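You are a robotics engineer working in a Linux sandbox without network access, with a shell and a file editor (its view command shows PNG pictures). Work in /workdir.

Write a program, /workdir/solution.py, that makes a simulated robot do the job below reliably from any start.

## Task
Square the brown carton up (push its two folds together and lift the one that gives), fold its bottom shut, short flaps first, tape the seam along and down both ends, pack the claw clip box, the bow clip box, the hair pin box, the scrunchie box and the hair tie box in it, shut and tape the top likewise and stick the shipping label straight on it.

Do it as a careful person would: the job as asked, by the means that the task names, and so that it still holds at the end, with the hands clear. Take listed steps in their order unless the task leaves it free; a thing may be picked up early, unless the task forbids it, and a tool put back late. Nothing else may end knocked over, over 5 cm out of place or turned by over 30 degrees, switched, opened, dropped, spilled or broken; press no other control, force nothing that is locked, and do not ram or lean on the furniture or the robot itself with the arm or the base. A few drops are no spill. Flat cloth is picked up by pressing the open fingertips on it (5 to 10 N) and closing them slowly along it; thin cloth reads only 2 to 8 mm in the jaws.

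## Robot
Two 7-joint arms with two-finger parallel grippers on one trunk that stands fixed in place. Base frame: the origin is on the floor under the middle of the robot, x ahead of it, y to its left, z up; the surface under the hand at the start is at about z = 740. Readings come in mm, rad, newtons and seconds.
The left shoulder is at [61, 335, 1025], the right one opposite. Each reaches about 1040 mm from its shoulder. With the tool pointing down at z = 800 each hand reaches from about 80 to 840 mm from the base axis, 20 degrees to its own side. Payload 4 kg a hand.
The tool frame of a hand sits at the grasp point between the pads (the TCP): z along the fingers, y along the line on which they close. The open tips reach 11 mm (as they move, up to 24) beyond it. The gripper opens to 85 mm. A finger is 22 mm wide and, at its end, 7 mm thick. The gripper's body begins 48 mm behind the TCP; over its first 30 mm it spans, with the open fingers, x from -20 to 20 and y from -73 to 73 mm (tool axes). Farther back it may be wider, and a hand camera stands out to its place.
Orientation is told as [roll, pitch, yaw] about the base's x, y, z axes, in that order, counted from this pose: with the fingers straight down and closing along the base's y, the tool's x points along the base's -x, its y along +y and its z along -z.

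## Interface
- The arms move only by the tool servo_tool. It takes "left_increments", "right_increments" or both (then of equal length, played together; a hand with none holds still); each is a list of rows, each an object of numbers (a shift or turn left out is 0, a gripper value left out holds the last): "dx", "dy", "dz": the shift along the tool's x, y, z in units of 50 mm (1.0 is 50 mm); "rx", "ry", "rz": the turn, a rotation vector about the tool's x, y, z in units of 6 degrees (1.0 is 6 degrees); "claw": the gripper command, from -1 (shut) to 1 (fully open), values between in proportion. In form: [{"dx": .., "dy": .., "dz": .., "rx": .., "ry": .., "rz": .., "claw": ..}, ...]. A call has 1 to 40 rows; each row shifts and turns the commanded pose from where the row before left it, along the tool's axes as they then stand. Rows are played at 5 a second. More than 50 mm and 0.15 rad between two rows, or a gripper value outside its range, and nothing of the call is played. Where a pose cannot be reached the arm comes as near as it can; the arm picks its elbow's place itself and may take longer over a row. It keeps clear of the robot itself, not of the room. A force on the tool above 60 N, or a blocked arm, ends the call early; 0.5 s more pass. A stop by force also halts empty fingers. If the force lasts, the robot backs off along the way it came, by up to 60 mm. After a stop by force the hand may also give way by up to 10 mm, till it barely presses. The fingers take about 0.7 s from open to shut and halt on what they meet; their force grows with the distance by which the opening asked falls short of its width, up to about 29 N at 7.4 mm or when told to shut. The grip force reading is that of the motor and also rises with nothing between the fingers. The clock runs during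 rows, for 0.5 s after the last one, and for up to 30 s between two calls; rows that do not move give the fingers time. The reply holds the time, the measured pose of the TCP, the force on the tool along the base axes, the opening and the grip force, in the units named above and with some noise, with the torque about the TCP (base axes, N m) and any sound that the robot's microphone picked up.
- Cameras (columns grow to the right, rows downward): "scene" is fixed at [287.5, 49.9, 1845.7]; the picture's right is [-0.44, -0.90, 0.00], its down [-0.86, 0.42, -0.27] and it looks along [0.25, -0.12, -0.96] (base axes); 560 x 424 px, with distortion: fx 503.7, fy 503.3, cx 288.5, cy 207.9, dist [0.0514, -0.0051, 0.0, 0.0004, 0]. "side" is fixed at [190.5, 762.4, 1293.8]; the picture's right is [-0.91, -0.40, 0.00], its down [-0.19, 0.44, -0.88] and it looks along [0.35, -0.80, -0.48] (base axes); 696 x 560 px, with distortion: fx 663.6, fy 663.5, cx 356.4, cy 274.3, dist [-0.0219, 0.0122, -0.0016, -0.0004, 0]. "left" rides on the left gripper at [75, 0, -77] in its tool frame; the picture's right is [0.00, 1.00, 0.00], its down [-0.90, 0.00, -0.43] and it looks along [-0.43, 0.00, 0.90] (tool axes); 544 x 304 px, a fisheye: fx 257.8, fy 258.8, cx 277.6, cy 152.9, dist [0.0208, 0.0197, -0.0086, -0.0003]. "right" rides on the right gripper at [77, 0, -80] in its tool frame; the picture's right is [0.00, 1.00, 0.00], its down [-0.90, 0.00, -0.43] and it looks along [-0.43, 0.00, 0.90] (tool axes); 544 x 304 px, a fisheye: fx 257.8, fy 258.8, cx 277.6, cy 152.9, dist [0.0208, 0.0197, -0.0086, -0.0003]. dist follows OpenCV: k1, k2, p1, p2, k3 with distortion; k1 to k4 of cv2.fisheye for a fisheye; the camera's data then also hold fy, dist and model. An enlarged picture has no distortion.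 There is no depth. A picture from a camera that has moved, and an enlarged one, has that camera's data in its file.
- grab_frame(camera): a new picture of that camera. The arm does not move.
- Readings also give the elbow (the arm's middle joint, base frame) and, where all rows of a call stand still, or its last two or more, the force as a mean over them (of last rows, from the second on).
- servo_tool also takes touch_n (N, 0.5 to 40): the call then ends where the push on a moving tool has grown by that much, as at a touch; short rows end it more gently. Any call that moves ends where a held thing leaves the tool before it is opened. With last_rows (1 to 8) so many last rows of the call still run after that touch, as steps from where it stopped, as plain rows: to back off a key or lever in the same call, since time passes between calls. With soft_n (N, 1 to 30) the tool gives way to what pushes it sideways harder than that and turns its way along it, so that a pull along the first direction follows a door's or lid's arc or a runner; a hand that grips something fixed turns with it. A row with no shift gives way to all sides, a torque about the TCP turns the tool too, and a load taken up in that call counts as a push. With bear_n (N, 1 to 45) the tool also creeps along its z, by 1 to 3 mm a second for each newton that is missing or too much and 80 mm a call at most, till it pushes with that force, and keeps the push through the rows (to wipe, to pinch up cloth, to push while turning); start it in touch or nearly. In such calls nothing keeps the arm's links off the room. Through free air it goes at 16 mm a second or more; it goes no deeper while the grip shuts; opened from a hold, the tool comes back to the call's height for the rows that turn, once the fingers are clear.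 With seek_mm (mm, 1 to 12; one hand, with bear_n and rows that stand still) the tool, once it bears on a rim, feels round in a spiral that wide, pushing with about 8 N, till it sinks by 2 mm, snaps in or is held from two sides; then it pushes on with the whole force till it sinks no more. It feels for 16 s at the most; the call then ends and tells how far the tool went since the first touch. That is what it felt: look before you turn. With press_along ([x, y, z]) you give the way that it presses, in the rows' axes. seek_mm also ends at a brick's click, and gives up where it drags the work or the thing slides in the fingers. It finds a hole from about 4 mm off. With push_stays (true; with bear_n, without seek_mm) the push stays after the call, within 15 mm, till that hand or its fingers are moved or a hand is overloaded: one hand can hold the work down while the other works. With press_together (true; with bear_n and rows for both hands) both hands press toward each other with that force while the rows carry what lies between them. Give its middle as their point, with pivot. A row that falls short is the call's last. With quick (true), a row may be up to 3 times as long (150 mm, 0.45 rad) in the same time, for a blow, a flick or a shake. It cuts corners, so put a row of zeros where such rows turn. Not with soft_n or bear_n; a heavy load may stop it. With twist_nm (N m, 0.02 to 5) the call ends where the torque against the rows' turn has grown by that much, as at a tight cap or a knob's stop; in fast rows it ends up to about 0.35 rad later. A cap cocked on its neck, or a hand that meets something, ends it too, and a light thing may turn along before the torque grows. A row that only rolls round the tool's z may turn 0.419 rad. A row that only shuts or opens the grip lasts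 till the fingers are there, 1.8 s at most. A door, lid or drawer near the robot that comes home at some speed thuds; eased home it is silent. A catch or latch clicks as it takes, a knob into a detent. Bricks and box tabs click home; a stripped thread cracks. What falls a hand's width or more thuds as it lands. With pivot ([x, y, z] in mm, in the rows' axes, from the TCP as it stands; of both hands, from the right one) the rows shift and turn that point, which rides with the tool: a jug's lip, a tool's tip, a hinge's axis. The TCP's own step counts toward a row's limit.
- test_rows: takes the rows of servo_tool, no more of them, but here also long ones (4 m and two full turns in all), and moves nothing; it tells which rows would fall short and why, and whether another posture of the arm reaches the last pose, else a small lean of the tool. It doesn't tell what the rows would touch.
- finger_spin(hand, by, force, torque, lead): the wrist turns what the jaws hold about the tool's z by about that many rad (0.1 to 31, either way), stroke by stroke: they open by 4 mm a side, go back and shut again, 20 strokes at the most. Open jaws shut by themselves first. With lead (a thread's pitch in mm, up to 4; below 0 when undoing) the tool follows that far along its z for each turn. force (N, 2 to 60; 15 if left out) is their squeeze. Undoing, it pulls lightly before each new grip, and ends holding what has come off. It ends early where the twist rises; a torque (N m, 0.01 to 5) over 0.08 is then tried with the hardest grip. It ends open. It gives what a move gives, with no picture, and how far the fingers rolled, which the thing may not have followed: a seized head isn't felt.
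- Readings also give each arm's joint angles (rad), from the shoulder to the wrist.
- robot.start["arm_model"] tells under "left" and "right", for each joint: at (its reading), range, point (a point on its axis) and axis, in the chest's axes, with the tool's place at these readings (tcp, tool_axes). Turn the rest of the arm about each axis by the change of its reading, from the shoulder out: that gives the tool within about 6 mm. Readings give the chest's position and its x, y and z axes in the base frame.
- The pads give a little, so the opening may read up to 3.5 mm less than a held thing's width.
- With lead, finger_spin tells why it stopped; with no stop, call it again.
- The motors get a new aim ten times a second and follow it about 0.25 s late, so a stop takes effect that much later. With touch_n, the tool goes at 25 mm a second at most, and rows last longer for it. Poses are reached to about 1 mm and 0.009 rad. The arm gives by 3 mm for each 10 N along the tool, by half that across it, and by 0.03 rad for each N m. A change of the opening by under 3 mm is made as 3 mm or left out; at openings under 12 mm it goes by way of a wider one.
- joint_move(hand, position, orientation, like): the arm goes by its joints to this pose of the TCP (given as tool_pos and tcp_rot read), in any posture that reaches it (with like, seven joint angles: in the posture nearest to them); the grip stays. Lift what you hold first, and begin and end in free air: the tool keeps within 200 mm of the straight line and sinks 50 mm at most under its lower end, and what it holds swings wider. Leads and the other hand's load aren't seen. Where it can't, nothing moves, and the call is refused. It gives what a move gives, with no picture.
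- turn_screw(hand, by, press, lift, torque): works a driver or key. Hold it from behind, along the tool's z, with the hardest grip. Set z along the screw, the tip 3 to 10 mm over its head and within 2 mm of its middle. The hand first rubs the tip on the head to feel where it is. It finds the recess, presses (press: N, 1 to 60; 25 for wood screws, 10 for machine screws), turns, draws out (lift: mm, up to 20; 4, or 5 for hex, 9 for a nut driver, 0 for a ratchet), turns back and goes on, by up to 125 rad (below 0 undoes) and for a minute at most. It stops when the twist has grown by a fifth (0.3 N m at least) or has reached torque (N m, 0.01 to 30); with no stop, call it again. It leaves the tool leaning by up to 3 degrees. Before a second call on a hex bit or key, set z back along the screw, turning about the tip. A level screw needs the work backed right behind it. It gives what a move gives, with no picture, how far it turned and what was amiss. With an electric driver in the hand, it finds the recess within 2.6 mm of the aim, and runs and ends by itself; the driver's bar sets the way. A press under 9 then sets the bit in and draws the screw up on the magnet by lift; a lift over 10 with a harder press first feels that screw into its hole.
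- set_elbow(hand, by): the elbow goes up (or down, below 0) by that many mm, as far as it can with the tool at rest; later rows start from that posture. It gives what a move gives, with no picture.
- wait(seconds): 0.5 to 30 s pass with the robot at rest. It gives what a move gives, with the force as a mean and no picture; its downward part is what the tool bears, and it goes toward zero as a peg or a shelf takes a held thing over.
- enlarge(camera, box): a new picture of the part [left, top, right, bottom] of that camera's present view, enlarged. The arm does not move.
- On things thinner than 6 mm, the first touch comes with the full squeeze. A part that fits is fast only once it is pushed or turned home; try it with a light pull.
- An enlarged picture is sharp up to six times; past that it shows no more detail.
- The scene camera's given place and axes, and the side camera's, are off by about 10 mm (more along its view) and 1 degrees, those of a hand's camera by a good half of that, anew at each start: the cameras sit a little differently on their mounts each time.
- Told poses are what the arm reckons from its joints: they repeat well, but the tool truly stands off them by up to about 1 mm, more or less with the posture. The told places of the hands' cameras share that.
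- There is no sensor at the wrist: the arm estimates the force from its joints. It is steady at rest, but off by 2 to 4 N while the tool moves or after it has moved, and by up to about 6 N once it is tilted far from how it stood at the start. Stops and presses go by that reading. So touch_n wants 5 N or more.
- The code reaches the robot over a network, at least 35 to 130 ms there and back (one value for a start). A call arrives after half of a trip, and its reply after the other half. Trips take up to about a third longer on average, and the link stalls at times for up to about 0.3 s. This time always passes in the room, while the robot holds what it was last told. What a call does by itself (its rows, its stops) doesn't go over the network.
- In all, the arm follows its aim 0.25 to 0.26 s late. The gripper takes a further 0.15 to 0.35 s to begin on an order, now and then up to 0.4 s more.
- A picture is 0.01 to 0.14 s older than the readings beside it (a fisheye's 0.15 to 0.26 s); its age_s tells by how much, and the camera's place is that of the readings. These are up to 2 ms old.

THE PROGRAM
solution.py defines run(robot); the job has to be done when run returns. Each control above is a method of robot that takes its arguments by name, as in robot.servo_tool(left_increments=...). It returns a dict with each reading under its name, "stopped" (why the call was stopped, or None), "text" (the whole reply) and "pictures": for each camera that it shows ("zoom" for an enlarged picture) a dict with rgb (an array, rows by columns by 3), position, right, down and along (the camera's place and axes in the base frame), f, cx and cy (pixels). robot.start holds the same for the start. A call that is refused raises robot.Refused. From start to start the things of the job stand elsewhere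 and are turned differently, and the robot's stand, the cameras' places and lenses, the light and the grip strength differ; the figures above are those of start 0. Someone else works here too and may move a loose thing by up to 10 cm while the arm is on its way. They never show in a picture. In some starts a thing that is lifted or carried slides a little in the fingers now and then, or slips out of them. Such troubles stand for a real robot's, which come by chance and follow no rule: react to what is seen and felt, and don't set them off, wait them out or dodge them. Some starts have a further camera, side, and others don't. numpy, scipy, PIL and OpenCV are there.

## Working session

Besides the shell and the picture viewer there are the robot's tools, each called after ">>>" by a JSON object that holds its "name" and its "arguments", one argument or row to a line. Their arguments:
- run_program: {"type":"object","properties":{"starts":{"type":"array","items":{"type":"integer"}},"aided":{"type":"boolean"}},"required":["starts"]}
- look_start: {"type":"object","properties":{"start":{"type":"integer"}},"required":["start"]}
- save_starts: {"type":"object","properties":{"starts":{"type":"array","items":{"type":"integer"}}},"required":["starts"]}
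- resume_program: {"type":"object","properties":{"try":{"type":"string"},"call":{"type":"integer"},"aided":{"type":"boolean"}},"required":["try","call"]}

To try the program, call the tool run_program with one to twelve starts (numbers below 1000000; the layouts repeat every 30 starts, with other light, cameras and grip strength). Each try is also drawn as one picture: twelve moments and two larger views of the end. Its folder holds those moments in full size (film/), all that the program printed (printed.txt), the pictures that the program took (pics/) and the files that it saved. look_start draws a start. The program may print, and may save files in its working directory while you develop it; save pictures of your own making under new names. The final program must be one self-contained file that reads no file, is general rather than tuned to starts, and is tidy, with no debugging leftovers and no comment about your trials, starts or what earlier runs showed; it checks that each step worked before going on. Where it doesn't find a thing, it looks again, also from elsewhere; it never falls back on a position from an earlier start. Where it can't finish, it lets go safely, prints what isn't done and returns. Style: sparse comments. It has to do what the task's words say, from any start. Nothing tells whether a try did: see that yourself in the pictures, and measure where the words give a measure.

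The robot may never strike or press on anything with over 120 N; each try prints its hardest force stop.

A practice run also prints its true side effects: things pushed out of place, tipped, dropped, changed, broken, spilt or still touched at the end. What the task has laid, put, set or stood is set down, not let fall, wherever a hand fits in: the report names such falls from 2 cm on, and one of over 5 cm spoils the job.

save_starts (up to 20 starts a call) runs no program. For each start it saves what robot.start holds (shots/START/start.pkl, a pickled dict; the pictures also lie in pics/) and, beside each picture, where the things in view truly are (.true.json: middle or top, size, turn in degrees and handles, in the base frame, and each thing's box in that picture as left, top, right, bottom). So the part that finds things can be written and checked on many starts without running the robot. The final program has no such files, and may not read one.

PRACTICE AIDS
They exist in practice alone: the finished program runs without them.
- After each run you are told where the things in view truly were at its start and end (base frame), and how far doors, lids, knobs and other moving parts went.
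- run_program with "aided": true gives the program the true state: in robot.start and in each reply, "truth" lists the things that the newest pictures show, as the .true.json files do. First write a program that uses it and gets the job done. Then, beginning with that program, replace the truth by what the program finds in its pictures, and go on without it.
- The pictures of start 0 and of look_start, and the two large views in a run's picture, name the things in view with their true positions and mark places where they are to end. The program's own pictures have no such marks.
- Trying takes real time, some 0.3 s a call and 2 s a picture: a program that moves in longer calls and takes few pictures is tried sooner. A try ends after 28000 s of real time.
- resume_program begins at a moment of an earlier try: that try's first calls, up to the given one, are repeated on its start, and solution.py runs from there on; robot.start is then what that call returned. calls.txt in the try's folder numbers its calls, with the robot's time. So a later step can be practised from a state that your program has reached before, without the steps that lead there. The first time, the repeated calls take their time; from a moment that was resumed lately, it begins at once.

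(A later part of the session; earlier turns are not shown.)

```bash
cd /workdir && wc -l src/*.py && cat src/core.py
```

```text
     1 src/arms7.py
   135 src/base0.py
    43 src/calib0.py
    32 src/calib_sift.py
    33 src/cam.py
   446 src/core.py
   304 src/core_old.py
    42 src/dev.py
    89 src/dev2.py
    18 src/explain.py
    54 src/eyes.py
   158 src/geo.py
   548 src/job.py
    38 src/kin0.py
     5 src/layouts.py
    69 src/mv0.py
    68 src/mv1.py
   200 src/see.py
    24 src/see_sim.py
    67 src/see_truth.py
   156 src/shapes.py
   170 src/vision.py
  2700 total
import re
from contextlib import contextmanager, suppress
from copy import copy

import cv2
import numpy as np
from scipy.spatial.distance import cdist
from scipy.spatial.transform import Rotation

DEG = np.pi/180
X, Y, Z = np.eye(3)
DOWN = np.diag([-1., 1., -1.])
HANDS = ('left', 'right')
TABLE = 740.
NO_LOAD = np.zeros((0, 4))


class Failed(Exception):
    pass


def V(*a):
    return np.array(a, float)


def norm(v):
    return np.linalg.norm(v, axis=-1)


def unit(v):
    return v/norm(v)[..., None]


def level(v):
    return unit(V(v[0], v[1], 0))


def heading(deg):
    return V(np.cos(deg*DEG), np.sin(deg*DEG), 0)


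def bearing(v):
    return np.arctan2(v[1], v[0])/DEG


def across(v):
    return np.cross(Z, v)


def wrap(deg, period=360):
    return (deg+period/2) % period-period/2


def at_height(p, z):
    return V(p[0], p[1], z)


def turn(axis, deg):
    return Rotation.from_rotvec(unit(axis)*deg*DEG).as_matrix()


def placed(points, places, yaws):
    """The points, turned and shifted to each of the places."""
    turns = Rotation.from_rotvec(np.outer(yaws*DEG, Z)).as_matrix()
    return np.einsum('kij,...j->k...i', turns, points)+places.reshape(-1, *[1]*(points.ndim-1), 3)


def rotvec(R):
    return Rotation.from_matrix(R).as_rotvec()


def frame(z, x):
    z = unit(z)
    x = unit(x-z*(z @ x))
    return np.column_stack([x, np.cross(z, x), z])


def first_good(options, score, good=30):
    """The first option that scores well, or else the best."""
    scored = []
    for option in options:
        scored.append((score(option), option))
        if scored[-1][0] >= good:
            return option
    return max(scored, key=lambda s: s[0])[1]


def balls_at(poses, balls):
    return np.array([np.c_[p+balls[:, :3] @ R.T, balls[:, 3]] for p, R in poses])


def tip_reach(gap):
    return 24.3-57*(1-np.sqrt(1-(gap/114-.103)**2))


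def at_tip(tip, R, gap=0.):
    return tip-R[:, 2]*tip_reach(gap), R


def shift(pose, d):
    return pose[0]+d, pose[1]


def steps_between(a, b, step, angle):
    return max(1, int(np.ceil(max(norm(b[0]-a[0])/step, norm(rotvec(a[1].T @ b[1]))/DEG/angle)-1e-6)))


def line(a, b, n):
    w = rotvec(a[1].T @ b[1])
    return [(a[0]+(b[0]-a[0])*k/n, a[1] @ Rotation.from_rotvec(w*k/n).as_matrix()) for k in range(1, n+1)]


def dense(start, ways, step=40., angle=8.):
    """Fills in rows between the given poses, equally many for each hand."""
    out = {h: [] for h in ways}
    for k in range(max(map(len, ways.values()))):
        ends = {h: (out[h][-1] if out[h] else start[h], w[min(k, len(w)-1)]) for h, w in ways.items()}
        n = max(steps_between(*e, step, angle) for e in ends.values())
        for h, e in ends.items():
            out[h] += line(*e, n)
    return out


class Arm:
    """Kinematics for many postures at once."""
    WRIST = V((0, 0, -309, 58), (0, 0, -215, 50))
    RADII = V(58, 60, 52, 52, 58, 50, 48)
    HAND = V((-10, 0, -108, 47), (0, 42, -65, 30), (0, -42, -65, 30), (84, 0, -102, 21), (58, 0, -157, 35))

    def __init__(self, start, hand):
        m = start['arm_model'][hand]
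        origin, axes = V(*start['chest position']), np.array(start['chest axes']).T
        self.zero = V(*m['at'])
        self.low, self.high = np.array(m['range']).T
        self.points = np.array(m['point']) @ axes.T+origin
        self.axes = unit(np.array(m['axis'])) @ axes.T
        self.tcp, self.tool = axes @ m['tcp']+origin, axes @ np.array(m['tool_axes']).T
        self.cross = np.array([np.cross(a, np.eye(3)).T for a in self.axes])
        self.shoulder = self.points[1]
        self.load, self.gap = NO_LOAD, 85.

    def forward(self, Q):
        d = (Q-self.zero)[:, :, None, None]
        turns = np.eye(3)+np.sin(d)*self.cross+(1-np.cos(d))*(self.cross @ self.cross)
        R, t = np.tile(np.eye(3), (len(Q), 1, 1)), np.zeros((len(Q), 3))
        P, A = [], []
        for i in range(7):
            P.append(R @ self.points[i]+t)
            A.append(R @ self.axes[i])
            R = R @ turns[:, i]
            t = P[-1]-R @ self.points[i]
        return R @ self.tcp+t, R @ self.tool, np.stack(P, 1), np.stack(A, 1)

    def solve(self, Q, pose, rounds):
        """Moves the joints as little as possible, as the arm's own control does."""
        for k in range(rounds+1):
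            p, R, P, A = self.forward(Q)
            e = np.c_[(pose[0]-p)/300, rotvec(pose[1] @ R.transpose(0, 2, 1))]
            if k == rounds:
                return Q, norm(e)
            Jt = np.concatenate([np.cross(A, p[:, None]-P)/300, A], 2)
            dq = (Jt @ np.linalg.solve(Jt.transpose(0, 2, 1) @ Jt+1e-3*np.eye(6), e[..., None]))[..., 0]
            dq *= np.minimum(1, .4/(np.abs(dq).max(1, keepdims=True)+1e-9))
            Q = np.clip(Q+dq, self.low, self.high)

    def hand(self):
        return np.r_[[(0, 0, 0, 22+.35*self.gap)], self.HAND, self.load]

    def balls(self, Q):
        """Middles and radii of balls that cover the links, the fingertips, the hand and its load."""
        p, R, P, _ = self.forward(Q)
        shoulder, elbow, wrist, flange = P[:, 1], P[:, 3], P[:, 5], P[:, 6]
        links = np.stack([.4*shoulder+.6*elbow, elbow, (2*elbow+wrist)/3, (elbow+2*wrist)/3, wrist, (wrist+flange)/2, flange], 1)
        hand = self.hand()
        return np.concatenate([links, p[:, None]+hand[:, :3] @ R.transpose(0, 2, 1)], 1), np.r_[self.RADII, hand[:, 3]]


class Room:
    """What the arms must keep clear of: the table, the wall on its right, and boxes around things."""

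    def __init__(self):
        self.wall, self.edge = -500., 200.
        self.boxes, self.balls = {}, NO_LOAD
        self.put('pole', V(-35, 0, 0), 0, (80, 80, 1200))

    def put(self, name, middle, yaw, size):
        self.boxes[name] = at_height(middle, TABLE), turn(Z, yaw), V(size[0]/2, size[1]/2, size[2])

    def drop(self, thing):
        self.boxes = {name: box for name, box in self.boxes.items() if name.split()[0] != thing}

    @contextmanager
    def kept_free(self, balls):
        self.balls = balls
        try:
            yield
        finally:
            self.balls = NO_LOAD

    def distance(self, P, skip=()):
        d = P[..., 1]-self.wall
        if 'table' not in skip:
            d = np.minimum(d, P[..., 2]-TABLE)
        for name, (middle, R, half) in self.boxes.items():
            if name.split()[0] not in skip:
                o = np.abs((P-middle) @ R)-half
                d = np.minimum(d, norm(np.maximum(o, 0))+np.minimum(o.max(-1), 0))
        if len(self.balls):
            d = np.minimum(d, (cdist(P.reshape(-1, 3), self.balls[:, :3])-self.balls[:, 3]).min(1).reshape(d.shape))
        return d


class Bot:
    """Moves the arms along poses, each a place and a rotation matrix."""

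    def __init__(self, robot):
        self.robot, self.last = robot, robot.start
        self.arm = {h: Arm(robot.start, h) for h in HANDS}
        self.room = Room()
        self.random = np.random.default_rng(0)
        self.aim = {h: self.pose(h) for h in HANDS}
        self.heard, self.carrying = '', set()

    def call(self, name, **args):
        try:
            reply = getattr(self.robot, name)(**args)
        except self.robot.Refused as reason:
            raise Failed(str(reason))
        if 'left_tool_pos' in reply:
            self.last = reply
            for h in HANDS:
                self.arm[h].gap = self.gap(h)
        self.heard += ' '.join(row for row in reply['text'].split('\n') if row.startswith('heard'))
        return reply

    def pose(self, h):
        return V(*self.last[h+'_tool_pos']), Rotation.from_euler('xyz', self.last[h+'_tcp_rot']).as_matrix() @ DOWN

    def joints(self, h):
        return V(*self.last[h+'_joint angles'])

    def force(self, h):
        return V(*self.last[h+'_wrist_force'])

    def gap(self, h):
        return self.last[h+'_finger_gap']

    def lag(self, h):
        """How far the tool stands off its aim, which grows with the force on it."""
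        return self.pose(h)[0]-self.aim[h][0]

    def wait(self, seconds):
        self.call('wait', seconds=seconds)

    def rows(self, h, path, gap):
        rows, (p, R) = [], self.aim[h]
        for q, S in path:
            values = np.r_[R.T @ (q-p)/50, rotvec(R.T @ S)/DEG/6]
            rows.append(dict(zip(('dx', 'dy', 'dz', 'rx', 'ry', 'rz'), values.tolist())))
            p, R = q, S
        if gap is not None:
            rows[0]['claw'] = float(np.clip(gap/42.5-1, -1, 1))
        return rows

    def rows_off_wall(self, path):
        arm, Q = self.arm['right'], self.joints('right')[None]
        for k, pose in enumerate(path):
            Q, _ = arm.solve(Q, pose, 2)
            if arm.balls(Q)[0][0, 1, 1] < self.room.wall+80:
                return k
        return len(path)

    def play(self, paths, gaps, **options):
        """Plays the rows; tells whether an expected touch ended them."""
        done, total = 0, len(next(iter(paths.values())))
        while done < total:
            n = min(40, total-done)
            if 'right' in paths and self.rows_off_wall(paths['right'][done:done+n]) < n:
                self.call('set_elbow', hand='right', by=300)
                n = max(self.rows_off_wall(paths['right'][done:done+n]), min(n, 3))
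            part = {h: p[done:done+n] for h, p in paths.items()}
            increments = {h+'_increments': self.rows(h, p, gaps.get(h)) for h, p in part.items()}
            reply = self.call('servo_tool', **increments, **options)
            done += n
            short = [row for row in reply['text'].split('\n') if 'out of reach' in row]
            trouble = reply['stopped'] or (short and short[0])
            for h, p in part.items():
                self.aim[h] = self.pose(h) if trouble else p[-1]
            if trouble:
                if 'as much as was asked' in trouble:
                    return True
                if 'left the tool' in trouble and not any(h+' hand' in trouble for h in self.carrying):
                    row = done-n+int(re.search(r'\d+', trouble)[0])
                    return self.play(dense(self.aim, {h: p[row-1:] for h, p in paths.items()}), gaps, **options)
                if 'upper arm on something' in trouble and 'right hand' in trouble:
                    self.room.wall += 15
                raise Failed(trouble)
        return False

    def go(self, h, *poses, step=40., angle=8., gap=None, **options):
        return self.play(dense(self.aim, {h: poses}, step, angle), {h: gap}, **options)

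    def both(self, *pairs, step=40., angle=8., **options):
        ways = {h: [pair[i] for pair in pairs] for i, h in enumerate(HANDS)}
        return self.play(dense(self.aim, ways, step, angle), {}, **options)

    def nudge(self, h, d, **options):
        return self.go(h, shift(self.aim[h], d), **options)

    def grip(self, h, gap):
        self.play({h: [self.aim[h]]*6}, {h: gap})

    def clearance(self, h, Q, touch, alone):
        """With touch, the hand is at work: it may meet the table and the things named."""
        B, r = self.arm[h].balls(Q)
        free = self.room.distance(B)-r
        if touch is not None:
            free[:, 5:7] = self.room.distance(B[:, 5:7], touch)-r[5:7]
            free[:, 7] = 1e3
            free[:, 8:] = self.room.distance(B[:, 8:], ('table', *touch))-r[8:]+15
        for side, arm in self.arm.items():
            trunk = np.linspace(at_height(arm.shoulder, 700), arm.shoulder, 6)
            free[:, 3:] = np.minimum(free[:, 3:], norm(B[:, 3:, None]-trunk).min(2)-r[3:]-55)
            if side != h and not alone:
                other, radii = arm.balls(self.joints(side)[None])
                free = np.minimum(free, (norm(B[:, :, None]-other[0])-radii).min(2)-r+15)
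        return free.min(1)

    def hand_room(self, poses):
        """How near the gripper comes to anything but the table and the carton."""
        B = balls_at(poses, Arm.HAND)
        return (self.room.distance(B[..., :3], ('table', 'carton'))-B[..., 3]).min()

    def follow(self, h, Q, start, route, touch=None, alone=False):
        """Where each posture ends on this route, and its least margin on the way."""
        arm, margin = self.arm[h], np.full(len(Q), 1e3)
        for pose in dense({h: start}, {h: route}, 50, 10)[h]:
            Q, miss = arm.solve(Q, pose, 3)
            joint = np.minimum(Q-arm.low, arm.high-Q).min(1)*250
            margin = np.minimum.reduce([margin, joint, self.clearance(h, Q, touch, alone), 100-miss*2e4])
        return Q, margin

    def sweep(self, h, route):
        """The balls that the arm passes through on this route."""
        arm, Q, passed = self.arm[h], self.joints(h)[None], []
        for pose in dense(self.aim, {h: route}, 50, 10)[h]:
            Q = arm.solve(Q, pose, 3)[0]
            middles, radii = arm.balls(Q)
            passed.append(np.c_[middles[0], radii])
        return np.concatenate(passed)

    def postures(self, h, route, touch, alone):
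        seeds = self.random.uniform((-1.8, 0, -2, .5, -2.8, -1.9, -2.9), (1.8, 1.9, 2, 2.4, 2.8, 1.9, 2.9), (128, 7))
        seeds[0] = self.joints(h)
        Q, miss = self.arm[h].solve(seeds, route[0], 25)
        Q = Q[np.argsort(miss)[:max(1, np.sum(miss < 2e-3))]]
        return Q, self.follow(h, Q, route[0], route, touch, alone)[1]

    def ease(self, h, route, touch=('carton',), alone=True):
        """The margin that the best posture keeps on this route."""
        return self.postures(h, route, touch, alone)[1].max()

    def directly(self, h, route, touch=('carton',), alone=False):
        """The margin kept by going to the route in a straight line and along it."""
        q, there = self.follow(h, self.joints(h)[None], self.aim[h], route[:1])
        return min(there[0]+10, self.follow(h, q, route[0], route, touch, alone)[1][0])

    def choose(self, h, routes, touch=('carton',)):
        """A route that the arm can take as it stands, or else the easiest."""
        route = first_good(routes, lambda r: self.directly(h, r, touch), 25)
        return route if self.directly(h, route, touch) >= 25 else first_good(routes, lambda r: self.ease(h, r, touch, False))

    def swing(self, h, A, B):
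        """The margin kept by going from postures to postures by the joints."""
        return np.min([self.clearance(h, A+(B-A)*k, None, False) for k in np.linspace(.05, 1, 24)], 0)

    def go_round(self, h, goals):
        arm, here = self.arm[h], self.joints(h)
        goals = goals[self.random.integers(len(goals), size=300)]
        Q = np.clip((here+goals)/2+self.random.normal(0, .4, goals.shape), arm.low+.15, arm.high-.15)
        margin = np.minimum(self.swing(h, here, Q), self.swing(h, Q, goals))
        places, turns = arm.forward(Q)[:2]
        for i in np.argsort(3*np.abs(Q-here).max(1)-np.minimum(margin, 40))[:12]:
            if margin[i] > 5 and self.jump(h, (places[i], turns[i]), Q[i]):
                return

    def ladder(self, h, pose):
        """Poses above this one, from the lowest in which the hand is well clear of all things down to itself."""
        poses, balls = [], self.arm[h].hand()
        for z in range(0, 181, 30):
            poses.insert(0, shift(pose, z*Z))
            if (self.room.distance(poses[0][0]+balls[:, :3] @ pose[1].T)-balls[:, 3]).min() > 45:
                break
        return poses

    def stage(self, h, route, gap=None, touch=('carton',), alone=False):
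        """Goes to the route's first pose, in a posture that is good for all of it."""
        first, pace = route[0], dict(step=25, angle=5) if len(self.arm[h].load) else {}
        best = self.directly(h, route, touch, alone)
        if best < 25:
            here = self.joints(h)[None]
            self.go(h, first_good(self.ladder(h, self.aim[h]), lambda p: self.follow(h, here, self.aim[h], [p], touch)[1][0], 5), **pace)
            enough = min(25, self.ease(h, route, touch, alone)-8)
            route = [first_good(self.ladder(h, first), lambda p: self.ease(h, [p]+route, touch, alone), enough)]+route
            best = self.change_posture(h, route, touch, alone)
        self.go(h, route[0], first, gap=gap, **pace)
        return best

    def change_posture(self, h, route, touch, alone):
        for detours in (2, 1, 0):
            here, best = self.joints(h), self.directly(h, route, touch, alone)
            if best >= 25:
                return best
            Q, along = first_good((self.postures(h, route, touch, alone) for _ in range(4)), lambda found: found[1].max(), 10)
            margin, enough = np.minimum(along, self.swing(h, here, Q)), min(15, along.max()-10)
            for i in np.argsort(3*np.abs(Q-here).max(1)-np.minimum(margin, 55))[:8]:
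                if margin[i] > max(best+8, enough if detours else -10) and self.jump(h, route[0], Q[i]):
                    return margin[i]
            if best >= (enough if detours else -10) and best >= -10:
                return best
            if detours:
                self.go_round(h, Q[along > min(along.max()-10, 30)])
        raise Failed(f'the {h} arm has no clear way')

    def stage_both(self, pairs, gap):
        for i, h in enumerate(HANDS):
            self.stage(h, [pair[i] for pair in pairs], gap, alone=True)

    def ease_both(self, pairs):
        return min(self.ease(h, [pair[i] for pair in pairs]) for i, h in enumerate(HANDS))

    def park(self, h, gap=None):
        place = V(430, 330 if h == 'left' else max(-400, self.room.wall+215), 1110)
        poses = [(place, frame(-Z, heading(yaw))) for yaw in (0, 60, -60, 120, -120)]
        self.stage(h, [max(poses, key=lambda pose: min(self.directly(h, [pose]), 40))], gap)

    def jump(self, h, pose, like):
        angles = Rotation.from_matrix(pose[1] @ DOWN.T).as_euler('xyz')
        try:
            reply = self.call('joint_move', hand=h, position=pose[0].tolist(), orientation=angles.tolist(), like=like.tolist())
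        except Failed:
            return False
        self.aim[h] = self.pose(h)
        if reply['stopped']:
            raise Failed(reply['stopped'])
        return True
```

```bash
cd /workdir && cat src/geo.py
```

```text
LONG, SHORT, HIGH, FLAP, FLAT = 213.5, 153.5, 95., 73., 357.
TOP_UPSIDE_DOWN, TOP_UPRIGHT = TABLE+FLAP+HIGH+1, TABLE+HIGH
GUN_AXIS, LABEL_HEIGHT, TRAY_FLOOR = TABLE+29, TABLE+75, TABLE+4
BOXES = {'claw clip box': V(85, 46, 34), 'bow clip box': V(80, 50, 26), 'hair pin box': V(70, 36, 20),
         'scrunchie box': V(54, 54, 34), 'hair tie box': V(75, 40, 28)}
# Two stacks in the middle, clear of the short flaps' swing: how far aside, at what height, and whether held by its length.
PACKING = {'claw clip box': (-27, TABLE+4), 'bow clip box': (-28, TABLE+38), 'hair pin box': (38, TABLE+7.5, True),
           'scrunchie box': (42, TABLE+27.5), 'hair tie box': (-4, TABLE+64)}


def lean(n, r, deg):
    """Fingers toward n, the hand standing back along r by deg, its camera on the outer side."""
    c, s = np.cos(deg*DEG), np.sin(deg*DEG)
    return frame(n*c-r*s, -n*s-r*c)


def touching(point, normal, R, gap=0.):
    """The pose in which the fingertips just meet a face."""
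    return at_tip(point+normal*(10*abs(R[:, 0] @ normal)+(gap/2+6)*abs(R[:, 1] @ normal)), R, gap)


def on_flap(hinge, inward, angle, R, out=55):
    c, s = np.cos(angle*DEG), np.sin(angle*DEG)
    normal = Z*s-inward*c
    return touching(hinge+out*(Z*c+inward*s)+2*normal, normal, R)


def viewpoint(target, along, distance, up):
    """The tool pose whose camera looks at the target, with up at the picture's top."""
    R = frame(along, up) @ turn(Y, 25.5)
    return target-unit(along)*distance-R @ V(76, 0, -78), R


def lifted(pair, height):
    return [shift(pose, height*Z) for pose in pair]


STANCES = [(side, outward) for outward in (0, 10, 20) for side in (1, -1)]


def beside_fold(u, side, outward):
    return turn(u, -outward) @ frame(-Z, side*across(u))


def at_folds(fold, u, stance, angle, press, height=0.):
    """Both hands on the flat carton's folds while the right one rises by angle.

    They start leaning outward, so that the edges of their tips push between the two layers.
    """
    v, upright = across(u), beside_fold(u, *stance)
    fold = fold+Z*stance[1]*.17
    diagonal = (210+147*np.cos(angle*DEG))*u+147*np.sin(angle*DEG)*Z
    back = np.interp(angle, (60, 90), (15, 38))
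    over = turn(v, np.interp(angle, (24, 50, 90), (15, -12, -21)))
    left, right = turn(v, -back) @ upright, over @ upright
    depth = np.interp(angle, (24, 50), (1.5-height, 12))
    return [at_tip(fold+(press-7)*u+(7*np.sin(back*DEG)+np.interp(angle, (24, 50), (height, 1.2)))*Z, left),
            at_tip(fold+diagonal+5*Z+7*over @ u-press*unit(diagonal)+depth*right[:, 2], right)]


def at_right_wall(fold, u, angle, stance):
    c, s = np.cos(angle*DEG), np.sin(angle*DEG)
    return at_tip(fold+(216+max(147*c, 127*c))*u+(127*s+3)*Z, beside_fold(u, *stance))


def turning(start, end, h, tilt, slope, side):
    """One hand's poses that come to an end wall, carry the carton from start to end, and leave it.

    Start and end hold a place, the long axis and a roll: 0 lying, 90 bottom up, 180 lying again, 270 upright.
    """
    (a, u, roll), (b, w, next_roll) = start, end

    def pose(k, half, raised=0.):
        rolled = (next_roll-roll)*k
        axis = turn(Z, wrap(bearing(w)-bearing(u))*k) @ u
        bottom = turn(axis, -roll-rolled) @ -across(axis)
        height = (HIGH/2+FLAP*(bottom[2] > 0))*abs(bottom[2])+(SHORT/2+1.75)*norm(bottom[:2])
        middle = at_height(a+(b-a)*k, TABLE+height+raised)-20*(next_roll == 270)*bottom
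        n = axis if h == 'left' else -axis
        return touching(middle-n*half, -n, lean(n, turn(axis, tilt-rolled) @ Z, slope) @ turn(Z, side), 56)

    def over(k):
        return shift(pose(k, 150), Z*(1000-pose(k, 150)[0][2]))

    hold, lift = LONG/2-3.25, 1.5+7*(next_roll != roll)
    return ([over(0), pose(0, 135), pose(0, 118)],
            [pose(0, hold)]+[pose(k, hold, lift) for k in np.linspace(0, 1, 19)]+[pose(1, hold, -1)],
            [pose(1, 113), pose(1, 135), over(1)])


def at_short_flaps(place, t, top, angle):
    return [on_flap(at_height(place, top-6)-n*LONG/2, n, angle, lean(n, Z, np.interp(angle, (20, 90), (92, 72)))) for n in (-t, t)]


def at_long_flaps(place, t, top, angle, slope):
    g, slope, out = across(t), np.interp(angle, (0, 80), (72, slope)), np.interp(angle, (30, 80), (55, 46))
    return [on_flap(at_height(place, top-2)-n*SHORT/2, n, angle, lean(n, Z, slope), out) for n in (-g, g)]


def in_long_flaps(place, t, top, angle):
    g = across(t)
    return [on_flap(at_height(place, top-2)+n*SHORT/2, n, angle, lean(-n, Z, 75), 58) for n in (g, -g)]


def on_seam(place, t, top):
    return at_tip(at_height(place+60*t, top), frame(-Z, t), 50)


def beside_seam(place, t, top):
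    g = across(t)
    return at_tip(at_height(place+10*t-58*g, top+4), turn(g, -15) @ frame(lean(g, Z, 55)[:, 2], t))


def gun_grip(slant, reach=181., depth=3.):
    """The tool's pose in the gun's axes, which stand at the roller: x from the handle, z along the roller."""
    return V(-reach, 30, depth), frame(X*np.sin(slant*DEG)-Z*np.cos(slant*DEG), X)


SAGGED = gun_grip(38, 194)


def gun_balls(grip):
    """Balls that cover the gun, in the tool's axes."""
    balls = V((0, 0, 0, 28), (-108, 58, 0, 56), (-275, 30, 0, 25))
    return np.c_[(balls[:, :3]-grip[0]) @ grip[1], balls[:, 3]]


def holding_gun(roller, axes, grip):
    return roller+axes @ grip[0], axes @ grip[1]


def hanging(t, tilt):
    return frame(across(t), -(Z*np.cos(tilt*DEG)+t*np.sin(tilt*DEG)))


# Places of the roller: along the seam, above the top, and the gun's tilt.
TAPE_START = (-160, 0, 0), (-150, -45, 0), (-130, -45, 0)
TAPE_FIRST_END = (-109, -45, 0), (-110, -2, 0), (-116, 10, 0), (-112, 18, 0), (-100, 18, 0), (-100, 7.5, 0), (-45, 7.5, 0)
TAPE_TOP = (20, 7.5, 10), (95, 8, 40)
TAPE_FAR_END = (104, 8, 50), (112, 13, 52), (124, 8, 57), (126, -14, 62), (108, -16, 62), (108, -60, 62)
TAPE_LEAVE = (150, -58, 44), (155, 60, 25), (60, 70, 0)
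TAPE_PASS = TAPE_START, TAPE_FIRST_END, TAPE_TOP, TAPE_FAR_END, TAPE_LEAVE


def taping(place, t, top, grip, *stretches):
    return [holding_gun(at_height(place+a*t, top+z), hanging(t, tilt), grip) for s in stretches for a, z, tilt in s]


def before_taping(place, t, top, grip):
    return holding_gun(at_height(place-120*t+110*across(t), top+60), hanging(t, 0), grip)


def label_pinch(side):
    """The tool's pose in the label's axes (x toward its far end, z up), pointing side degrees to the right of x."""
    d = heading(-side)
    return at_tip(V(-33, min(side, 45)*12/45, 0), frame(d, across(d)))
```

```bash
cd /workdir && sed -n 1,300p src/job.py
```

```text
class Job(Eyes):
    def __init__(self, robot):
        super().__init__(robot)
        self.spot = self.seam = self.gun_home = self.gun_rest = self.way_back = None
        self.gun_taken = self.tape_laid = False

    def attempt(self, step, *args, times=5):
        for _ in range(times):
            try:
                step(*args)
                return True
            except Exception as trouble:
                print(f'{step.__name__}: {trouble}')
            for _ in range(3):
                with suppress(Failed):
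                    self.let_go()
                    break
        return False

    def let_go(self):
        """Sets down what the hands hold and takes them clear."""
        self.carrying.clear()
        self.wait(1)
        if self.gun_taken and self.gap('left') < 10:
            self.gun_taken, self.arm['left'].load = False, NO_LOAD
        if self.way_back:
            self.put_box_back()
        for h in HANDS:
            if h == 'left' and self.gun_taken:
                self.withdraw_gun()
                continue
            p, R = self.aim[h] = self.pose(h)
            if p[2] < 950:
                self.grip(h, min(85, self.gap(h)+12))
                self.go(h, (p-40*R[:, 2]+10*Z, R), step=10)
                self.nudge(h, Z*max(0, 980-self.aim[h][0][2]), step=25)
        if self.gun_taken:
            self.park('right')
            self.put_gun_back()
        for h in HANDS:
            self.park(h, 85)

    # Squaring up

    def make_room(self):
        """Slides the flat carton until it lies across the robot's front and a finger fits beside each fold."""
        rim = V(*[(a, b, 5) for a in np.linspace(-FLAT/2, FLAT/2, 13) for b in np.linspace(-118, 118, 9)
                  if abs(a) == FLAT/2 or abs(b) == 118])
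        fingers = V(*[(a, b, 5) for a in (-FLAT/2-23, FLAT/2+23) for b in (-11, 0, 11)])
        balls = [balls_at(at_folds(-FLAT/2*X, X, (side, 0), 0, -7), Arm.HAND)[0] for side in (1, -1)]
        steps = np.arange(-96, 97, 6)
        moves = V(*[(x, y, yaw) for x in steps for y in steps for yaw in range(-102, -77, 4)])

        def room(points, shifts, yaws):
            return self.room.distance(placed(points, middle+shifts, yaws), ('table', 'carton')).min(1)

        def room_at_folds(shifts, yaws):
            hands = [self.room.distance(placed(B[:, :3], middle+shifts, yaws), ('table', 'carton'))-B[:, 3] for B in balls]
            return np.minimum(room(fingers, shifts, yaws), np.max([free.min(1) for free in hands], 0))

        for _ in range(4):
            middle, u = self.place, self.axis
            yaw = bearing(u)
            if abs(yaw+90) < 15 and room_at_folds(0*Z[None], V(yaw))[0] > 2 and middle[0] > self.room.edge+110:
                return middle-FLAT/2*u, u
            shifts, yaws = moves*(1, 1, 0), moves[:, 2]
            margin = np.minimum.reduce([room_at_folds(shifts, yaws)-8, room(rim, shifts, yaws)-3,
                                        room(rim, shifts/2, (yaws+yaw)/2)+5, middle[0]+shifts[:, 0]-self.room.edge-125])
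            best = np.argmax(20*np.minimum(margin, 0)+np.minimum(margin, 20)-.2*norm(shifts)-np.abs(yaws+90))
            press = [at_tip(middle+z*Z, frame(-Z, across(u)), 80) for z in (150, 20, 3)]
            goal = at_tip(middle+shifts[best]+3*Z, frame(-Z, across(heading(yaws[best]))), 80)
            self.park('left')
            self.stage('right', press+[goal], 80)
            self.confirm_carton('right')
            self.go('right', press[1])
            self.go('right', press[2], step=4)
            self.go('right', goal, step=5, angle=2)
            self.place, self.axis = middle+shifts[best], heading(yaws[best])
            self.nudge('right', 150*Z, step=25)
            self.see_carton()
        raise Failed('no room beside the folds')

    def push_folds(self):
        fold, u = self.make_room()

        def opening(stance, slide):
            angles = [*range(28, 50, 2), *range(50, 93, 3), *range(88, 46, -4)]
            slid = np.maximum.accumulate(np.interp(angles, (42, 80), (0, slide)))
            path = [at_folds(fold+s*u, u, stance, a, np.interp(a, (26, 50), (14, 2))) for a, s in zip(angles, slid)]
            away = [shift(path[-1][0], 5*Z-12*u), shift(path[-1][1], 40*u-8*Z)]
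            return path+[away, lifted(away, 110)]

        def route(i, stance):
            return [pair[i] for pair in [at_folds(fold, u, stance, 0, -7, z) for z in (130, 0)]+opening(stance, slide)]

        def both_at(*how):
            return [at_folds(fold, u, stance, *how)[i] for i, stance in enumerate(stances)]

        def span():
            return norm(np.subtract(*[p+R[:, 2]*tip_reach(0) for p, R in map(self.pose, HANDS)]))

        slide = first_good(range(0, 111, 10), lambda s: self.hand_room([p[0] for p in opening((1, 0), s)[15:-2]]), 3)
        stances = [first_good(STANCES, lambda s: self.ease(h, route(i, s)), 15) for i, h in enumerate(HANDS)]
        pairs = list(zip(route(0, stances[0]), route(1, stances[1])))
        self.stage_both(pairs, 0)
        self.confirm_carton(*HANDS)
        self.both(both_at(0, -7, 18))
        if self.both(both_at(0, -7, 1.5), step=4, touch_n=12):
            raise Failed('a finger met something beside the fold')
        for height, press in ((-1.2, 26), (0, 30), (-2, 31)):
            self.both(both_at(0, -7, height), both_at(0, 9, height), both_at(6, 9, height), both_at(6, press, height), step=3)
            flat = span()
            self.both(*[both_at(a, np.interp(a, (14, 26), (press, 14)), height) for a in range(7, 27)])
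            if span() < flat-4:
                break
            self.both(both_at(10, 9, height), both_at(0, 5, height), step=5)
        else:
            raise Failed('the folds do not give')
        self.place, self.shear = fold+(slide+165)*u, 38
        self.both(*pairs[2:-2])
        self.both(pairs[-2], step=8)
        self.both(pairs[-1])

    def set_creases(self):
        """Bends the walls past square and holds them there, since card springs back."""
        u, v, angle = self.axis, across(self.axis), self.shear
        fold = self.place-(105+75*np.cos(angle*DEG))*u

        def holding(aside, gap, out):
            d = turn(Z, aside) @ v
            spot = fold+105*u-out*v
            return [touching(spot+k, Z, lean(d, Z, 52), gap) for k in (170*Z-60*d, 35*Z-45*d, 12*Z, -1.5*Z)]

        def pushing(stance):
            path = [at_right_wall(fold, u, a, stance) for a in (*np.arange(max(26, angle-14), 130, 4), 131)]
            return [shift(path[0], 15*u+120*Z), shift(path[0], 15*u)]+path

        way = first_good(((0, 70, 107), (20, 50, 103), (35, 40, 99)), lambda w: self.ease('left', holding(*w)), 15)
        stance = first_good(STANCES, lambda s: self.ease('right', pushing(s)), 15)
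        hold, push = holding(*way), pushing(stance)
        self.stage('left', hold, way[1])
        self.go('left', *hold[1:3], step=25)
        self.go('left', hold[3], step=4)
        self.stage('right', push, 0)
        self.go('right', push[1], step=25)
        self.place, self.shear = fold+108*u, 88
        self.go('right', *push[2:])
        self.wait(20)
        self.go('right', *[at_right_wall(fold, u, a, stance) for a in range(128, 60, -5)])
        self.nudge('right', 20*u, step=8)
        self.go('left', hold[2], step=6)
        self.go('left', hold[1], hold[0])
        self.nudge('right', 130*Z)

    def square_up(self):
        for _ in range(6):
            self.see_carton()
            if self.shear > 84:
                return
            if self.shear < 18:
                self.push_folds()
            else:
                self.set_creases()
        raise Failed('the carton does not stay square')

    # Turning

    def roominess(self, h, poses, spots, yaws, skip=(), load=NO_LOAD):
        """For each spot and yaw of the carton, the margin that wrist and hand keep in poses given in its axes."""
        balls = np.r_[Arm.WRIST, Arm.HAND, load]
        P = placed(balls_at(poses, balls)[..., :3], spots, yaws)
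        reach = norm(P[:, :, 0]-self.arm[h].shoulder)
        free = self.room.distance(P, ('table', 'carton', *skip))-balls[:, 3]+15*(np.arange(len(balls)) > 1)
        return np.minimum.reduce([free.min((1, 2)), reach.min(1)-250, 720-reach.max(1)])

    def work_place(self):
        """The spot and the heading of the seam that leave most room for all the work."""
        x, y, yaws = V(*[(x, y, a) for x in range(400, 581, 10) for y in range(-160, 101, 10) for a in range(36, 61, 4)]).T
        spots, here = np.c_[x, y, 0*x], TABLE*Z
        around = V(*[(x, y, TABLE+12) for x in np.linspace(-130, 130, 7) for y in np.linspace(-145, 145, 7) if np.hypot(x, y) < 165])
        margins = [self.room.distance(spots[:, None]+around, ('table', 'carton')).min(1)+20, x-self.room.edge-95, y-self.room.wall-490]
        tops = TOP_UPSIDE_DOWN, TOP_UPRIGHT
        margins += [self.roominess('left', taping(here, X, top, SAGGED, *TAPE_PASS), spots, yaws, ('gun',), gun_balls(SAGGED)) for top in tops]
        flaps = [pair for top in tops for a in (-18, 45, 95) for pair in (at_short_flaps(here, X, top, a), at_long_flaps(here, X, top, a, 62))]
        for i, h in enumerate(HANDS):
            rolling = sum(turning((here, -Y, 180), (here, -Y, 270), h, 45, 35, 180), [])
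            margins += [self.roominess(h, [pair[i] for pair in flaps], spots, yaws), self.roominess(h, rolling[::3], spots, 0*yaws)]
        cost = np.exp(-np.array(margins)/15).sum(0)+1e-4*norm(spots-V(490, -50, 0))
        return spots[cost.argmin()]+here, heading(yaws[cost.argmin()])

    def turn_carton(self, place, axis, roll):
        """Takes the carton between both hands by its end walls."""
        start, end = (self.place, self.axis, self.roll), (place, axis, roll)
        if roll == self.roll:
            options = [(tilt, slope, 0) for slope in (60, 70, 45) for tilt in (15, -25, 0, 35)]
        else:
            options = [(tilt, slope, 180) for slope in (27, 35, 20, 45) for tilt in (45, 35, 57)]
        routes = [turning(start, end, h, *first_good(options, lambda o: self.ease(h, sum(turning(start, end, h, *o), []))))
                  for h in HANDS]
        come, carry, leave = [list(zip(*part)) for part in zip(*routes)]
        self.stage_both(come+carry+leave, 56)
        self.confirm_carton(*HANDS)
        self.both(come[1])
        self.both(come[2], step=10)
        self.both(carry[0], step=3)
        if roll != self.roll:
            self.flaps = OPEN
        self.place, self.axis, self.roll = end
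        self.both(*carry[1:-1], step=12)
        self.both(carry[-1], step=3)
        self.both(leave[0], step=3)
        self.both(leave[1], step=12)
        self.both(leave[2])

    def turn_to(self, roll):
        self.spot, self.seam = self.work_place()
        for _ in range(7):
            self.see_carton()
            if self.roll >= roll:
                return
            ready = abs(wrap(bearing(self.axis)+90)) < 18 and norm(self.place-self.spot) < 70
            self.turn_carton(self.spot, -Y, self.roll+90*ready)
        raise Failed('the carton does not turn over')

    def line_up(self):
        """Looks at the carton and sets it right if it is off its place."""
        for _ in range(3):
            self.see_carton()
            if abs(wrap(bearing(-self.axis)-bearing(self.seam))) < 6 and norm(self.place-self.spot) < 22:
                return
            self.turn_carton(self.spot, -self.seam, self.roll)
        raise Failed('the carton does not stay in its place')

    # Flaps

    def bend_flaps(self, paths, seconds):
        """Both hands bend two opposite flaps at once, so that the carton stays where it is, and crease them."""

        def outline(path):
            return [lifted(path[0], 45), *path[::5], path[-1], path[len(path)//2], lifted(path[len(path)//2], 70)]

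        path = first_good(paths, lambda p: self.ease_both(outline(p)), 15)
        self.stage_both(outline(path), 0)
        self.confirm_carton(*HANDS)
        self.both(path[0], step=12)
        self.both(*path[1:], touch_n=25)
        self.wait(seconds)
        reached = np.argmin([norm(left[0]-self.aim['left'][0]) for left, _ in path])
        self.both(*path[reached:min(reached-1, len(path)//2):-2] or path[:1])
        self.both(lifted([self.aim[h] for h in HANDS], 70), step=15)

    def fold_short_flaps(self):
        """Creased this far, they spring back no higher than level."""
        self.line_up()
        if self.flaps[2:].max() > 12:
            self.spread_long_flaps()
        where = self.place, -self.axis, self.top()
        self.bend_flaps([[at_short_flaps(*where, a) for a in range(-18, 153, 5)]], 12)
        self.flaps = np.r_[90, 90, self.flaps[2:]]
        self.see_carton()
        if self.flaps[:2].min() < 60:
            raise Failed('a short flap does not stay folded')

    def fold_long_flaps(self):
        self.line_up()
        where, start = (self.place, -self.axis, self.top()), round(self.flaps[2:].min())
        self.bend_flaps([[at_long_flaps(*where, a, slope) for a in range(start-30, 96, 4)] for slope in (55, 62)], 6)
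        self.flaps = V(90, 90, 50, 50)
        self.see_carton()
        if self.flaps[2:].min() < 38:
            raise Failed('a long flap does not stay folded')

    def spread_long_flaps(self):
        self.line_up()
        where, start = (self.place, -self.axis, self.top()), round(self.flaps[2:].max())
        self.bend_flaps([[in_long_flaps(*where, a) for a in range(-12-max(start, 0), 61, 4)]], 2)
        self.flaps = np.r_[self.flaps[:2], -30, -30]
        self.see_carton()
        if self.flaps[2:].max() > -15:
            raise Failed('a long flap does not stay open')

    def hold_seam(self):
        where = self.place, -self.axis, self.top()
        seam = on_seam(*where)
        with self.room.kept_free(self.sweep('left', taping(*where, self.in_hand, TAPE_START[::2], TAPE_FIRST_END[3::3]))):
            self.stage('right', [shift(seam, 80*Z), seam, beside_seam(*where)], 50)
        self.confirm_carton('right')
        self.go('right', shift(seam, 60*Z))
        self.go('right', shift(seam, -7*Z), step=4)
        self.flaps = OPEN+90
        self.note_carton()

    # Taping

    def take_gun(self):
        """Lifted in a light grip, the gun tips until its handle bears on the hand, and then sits firmly."""
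        gun = self.see_gun()
```

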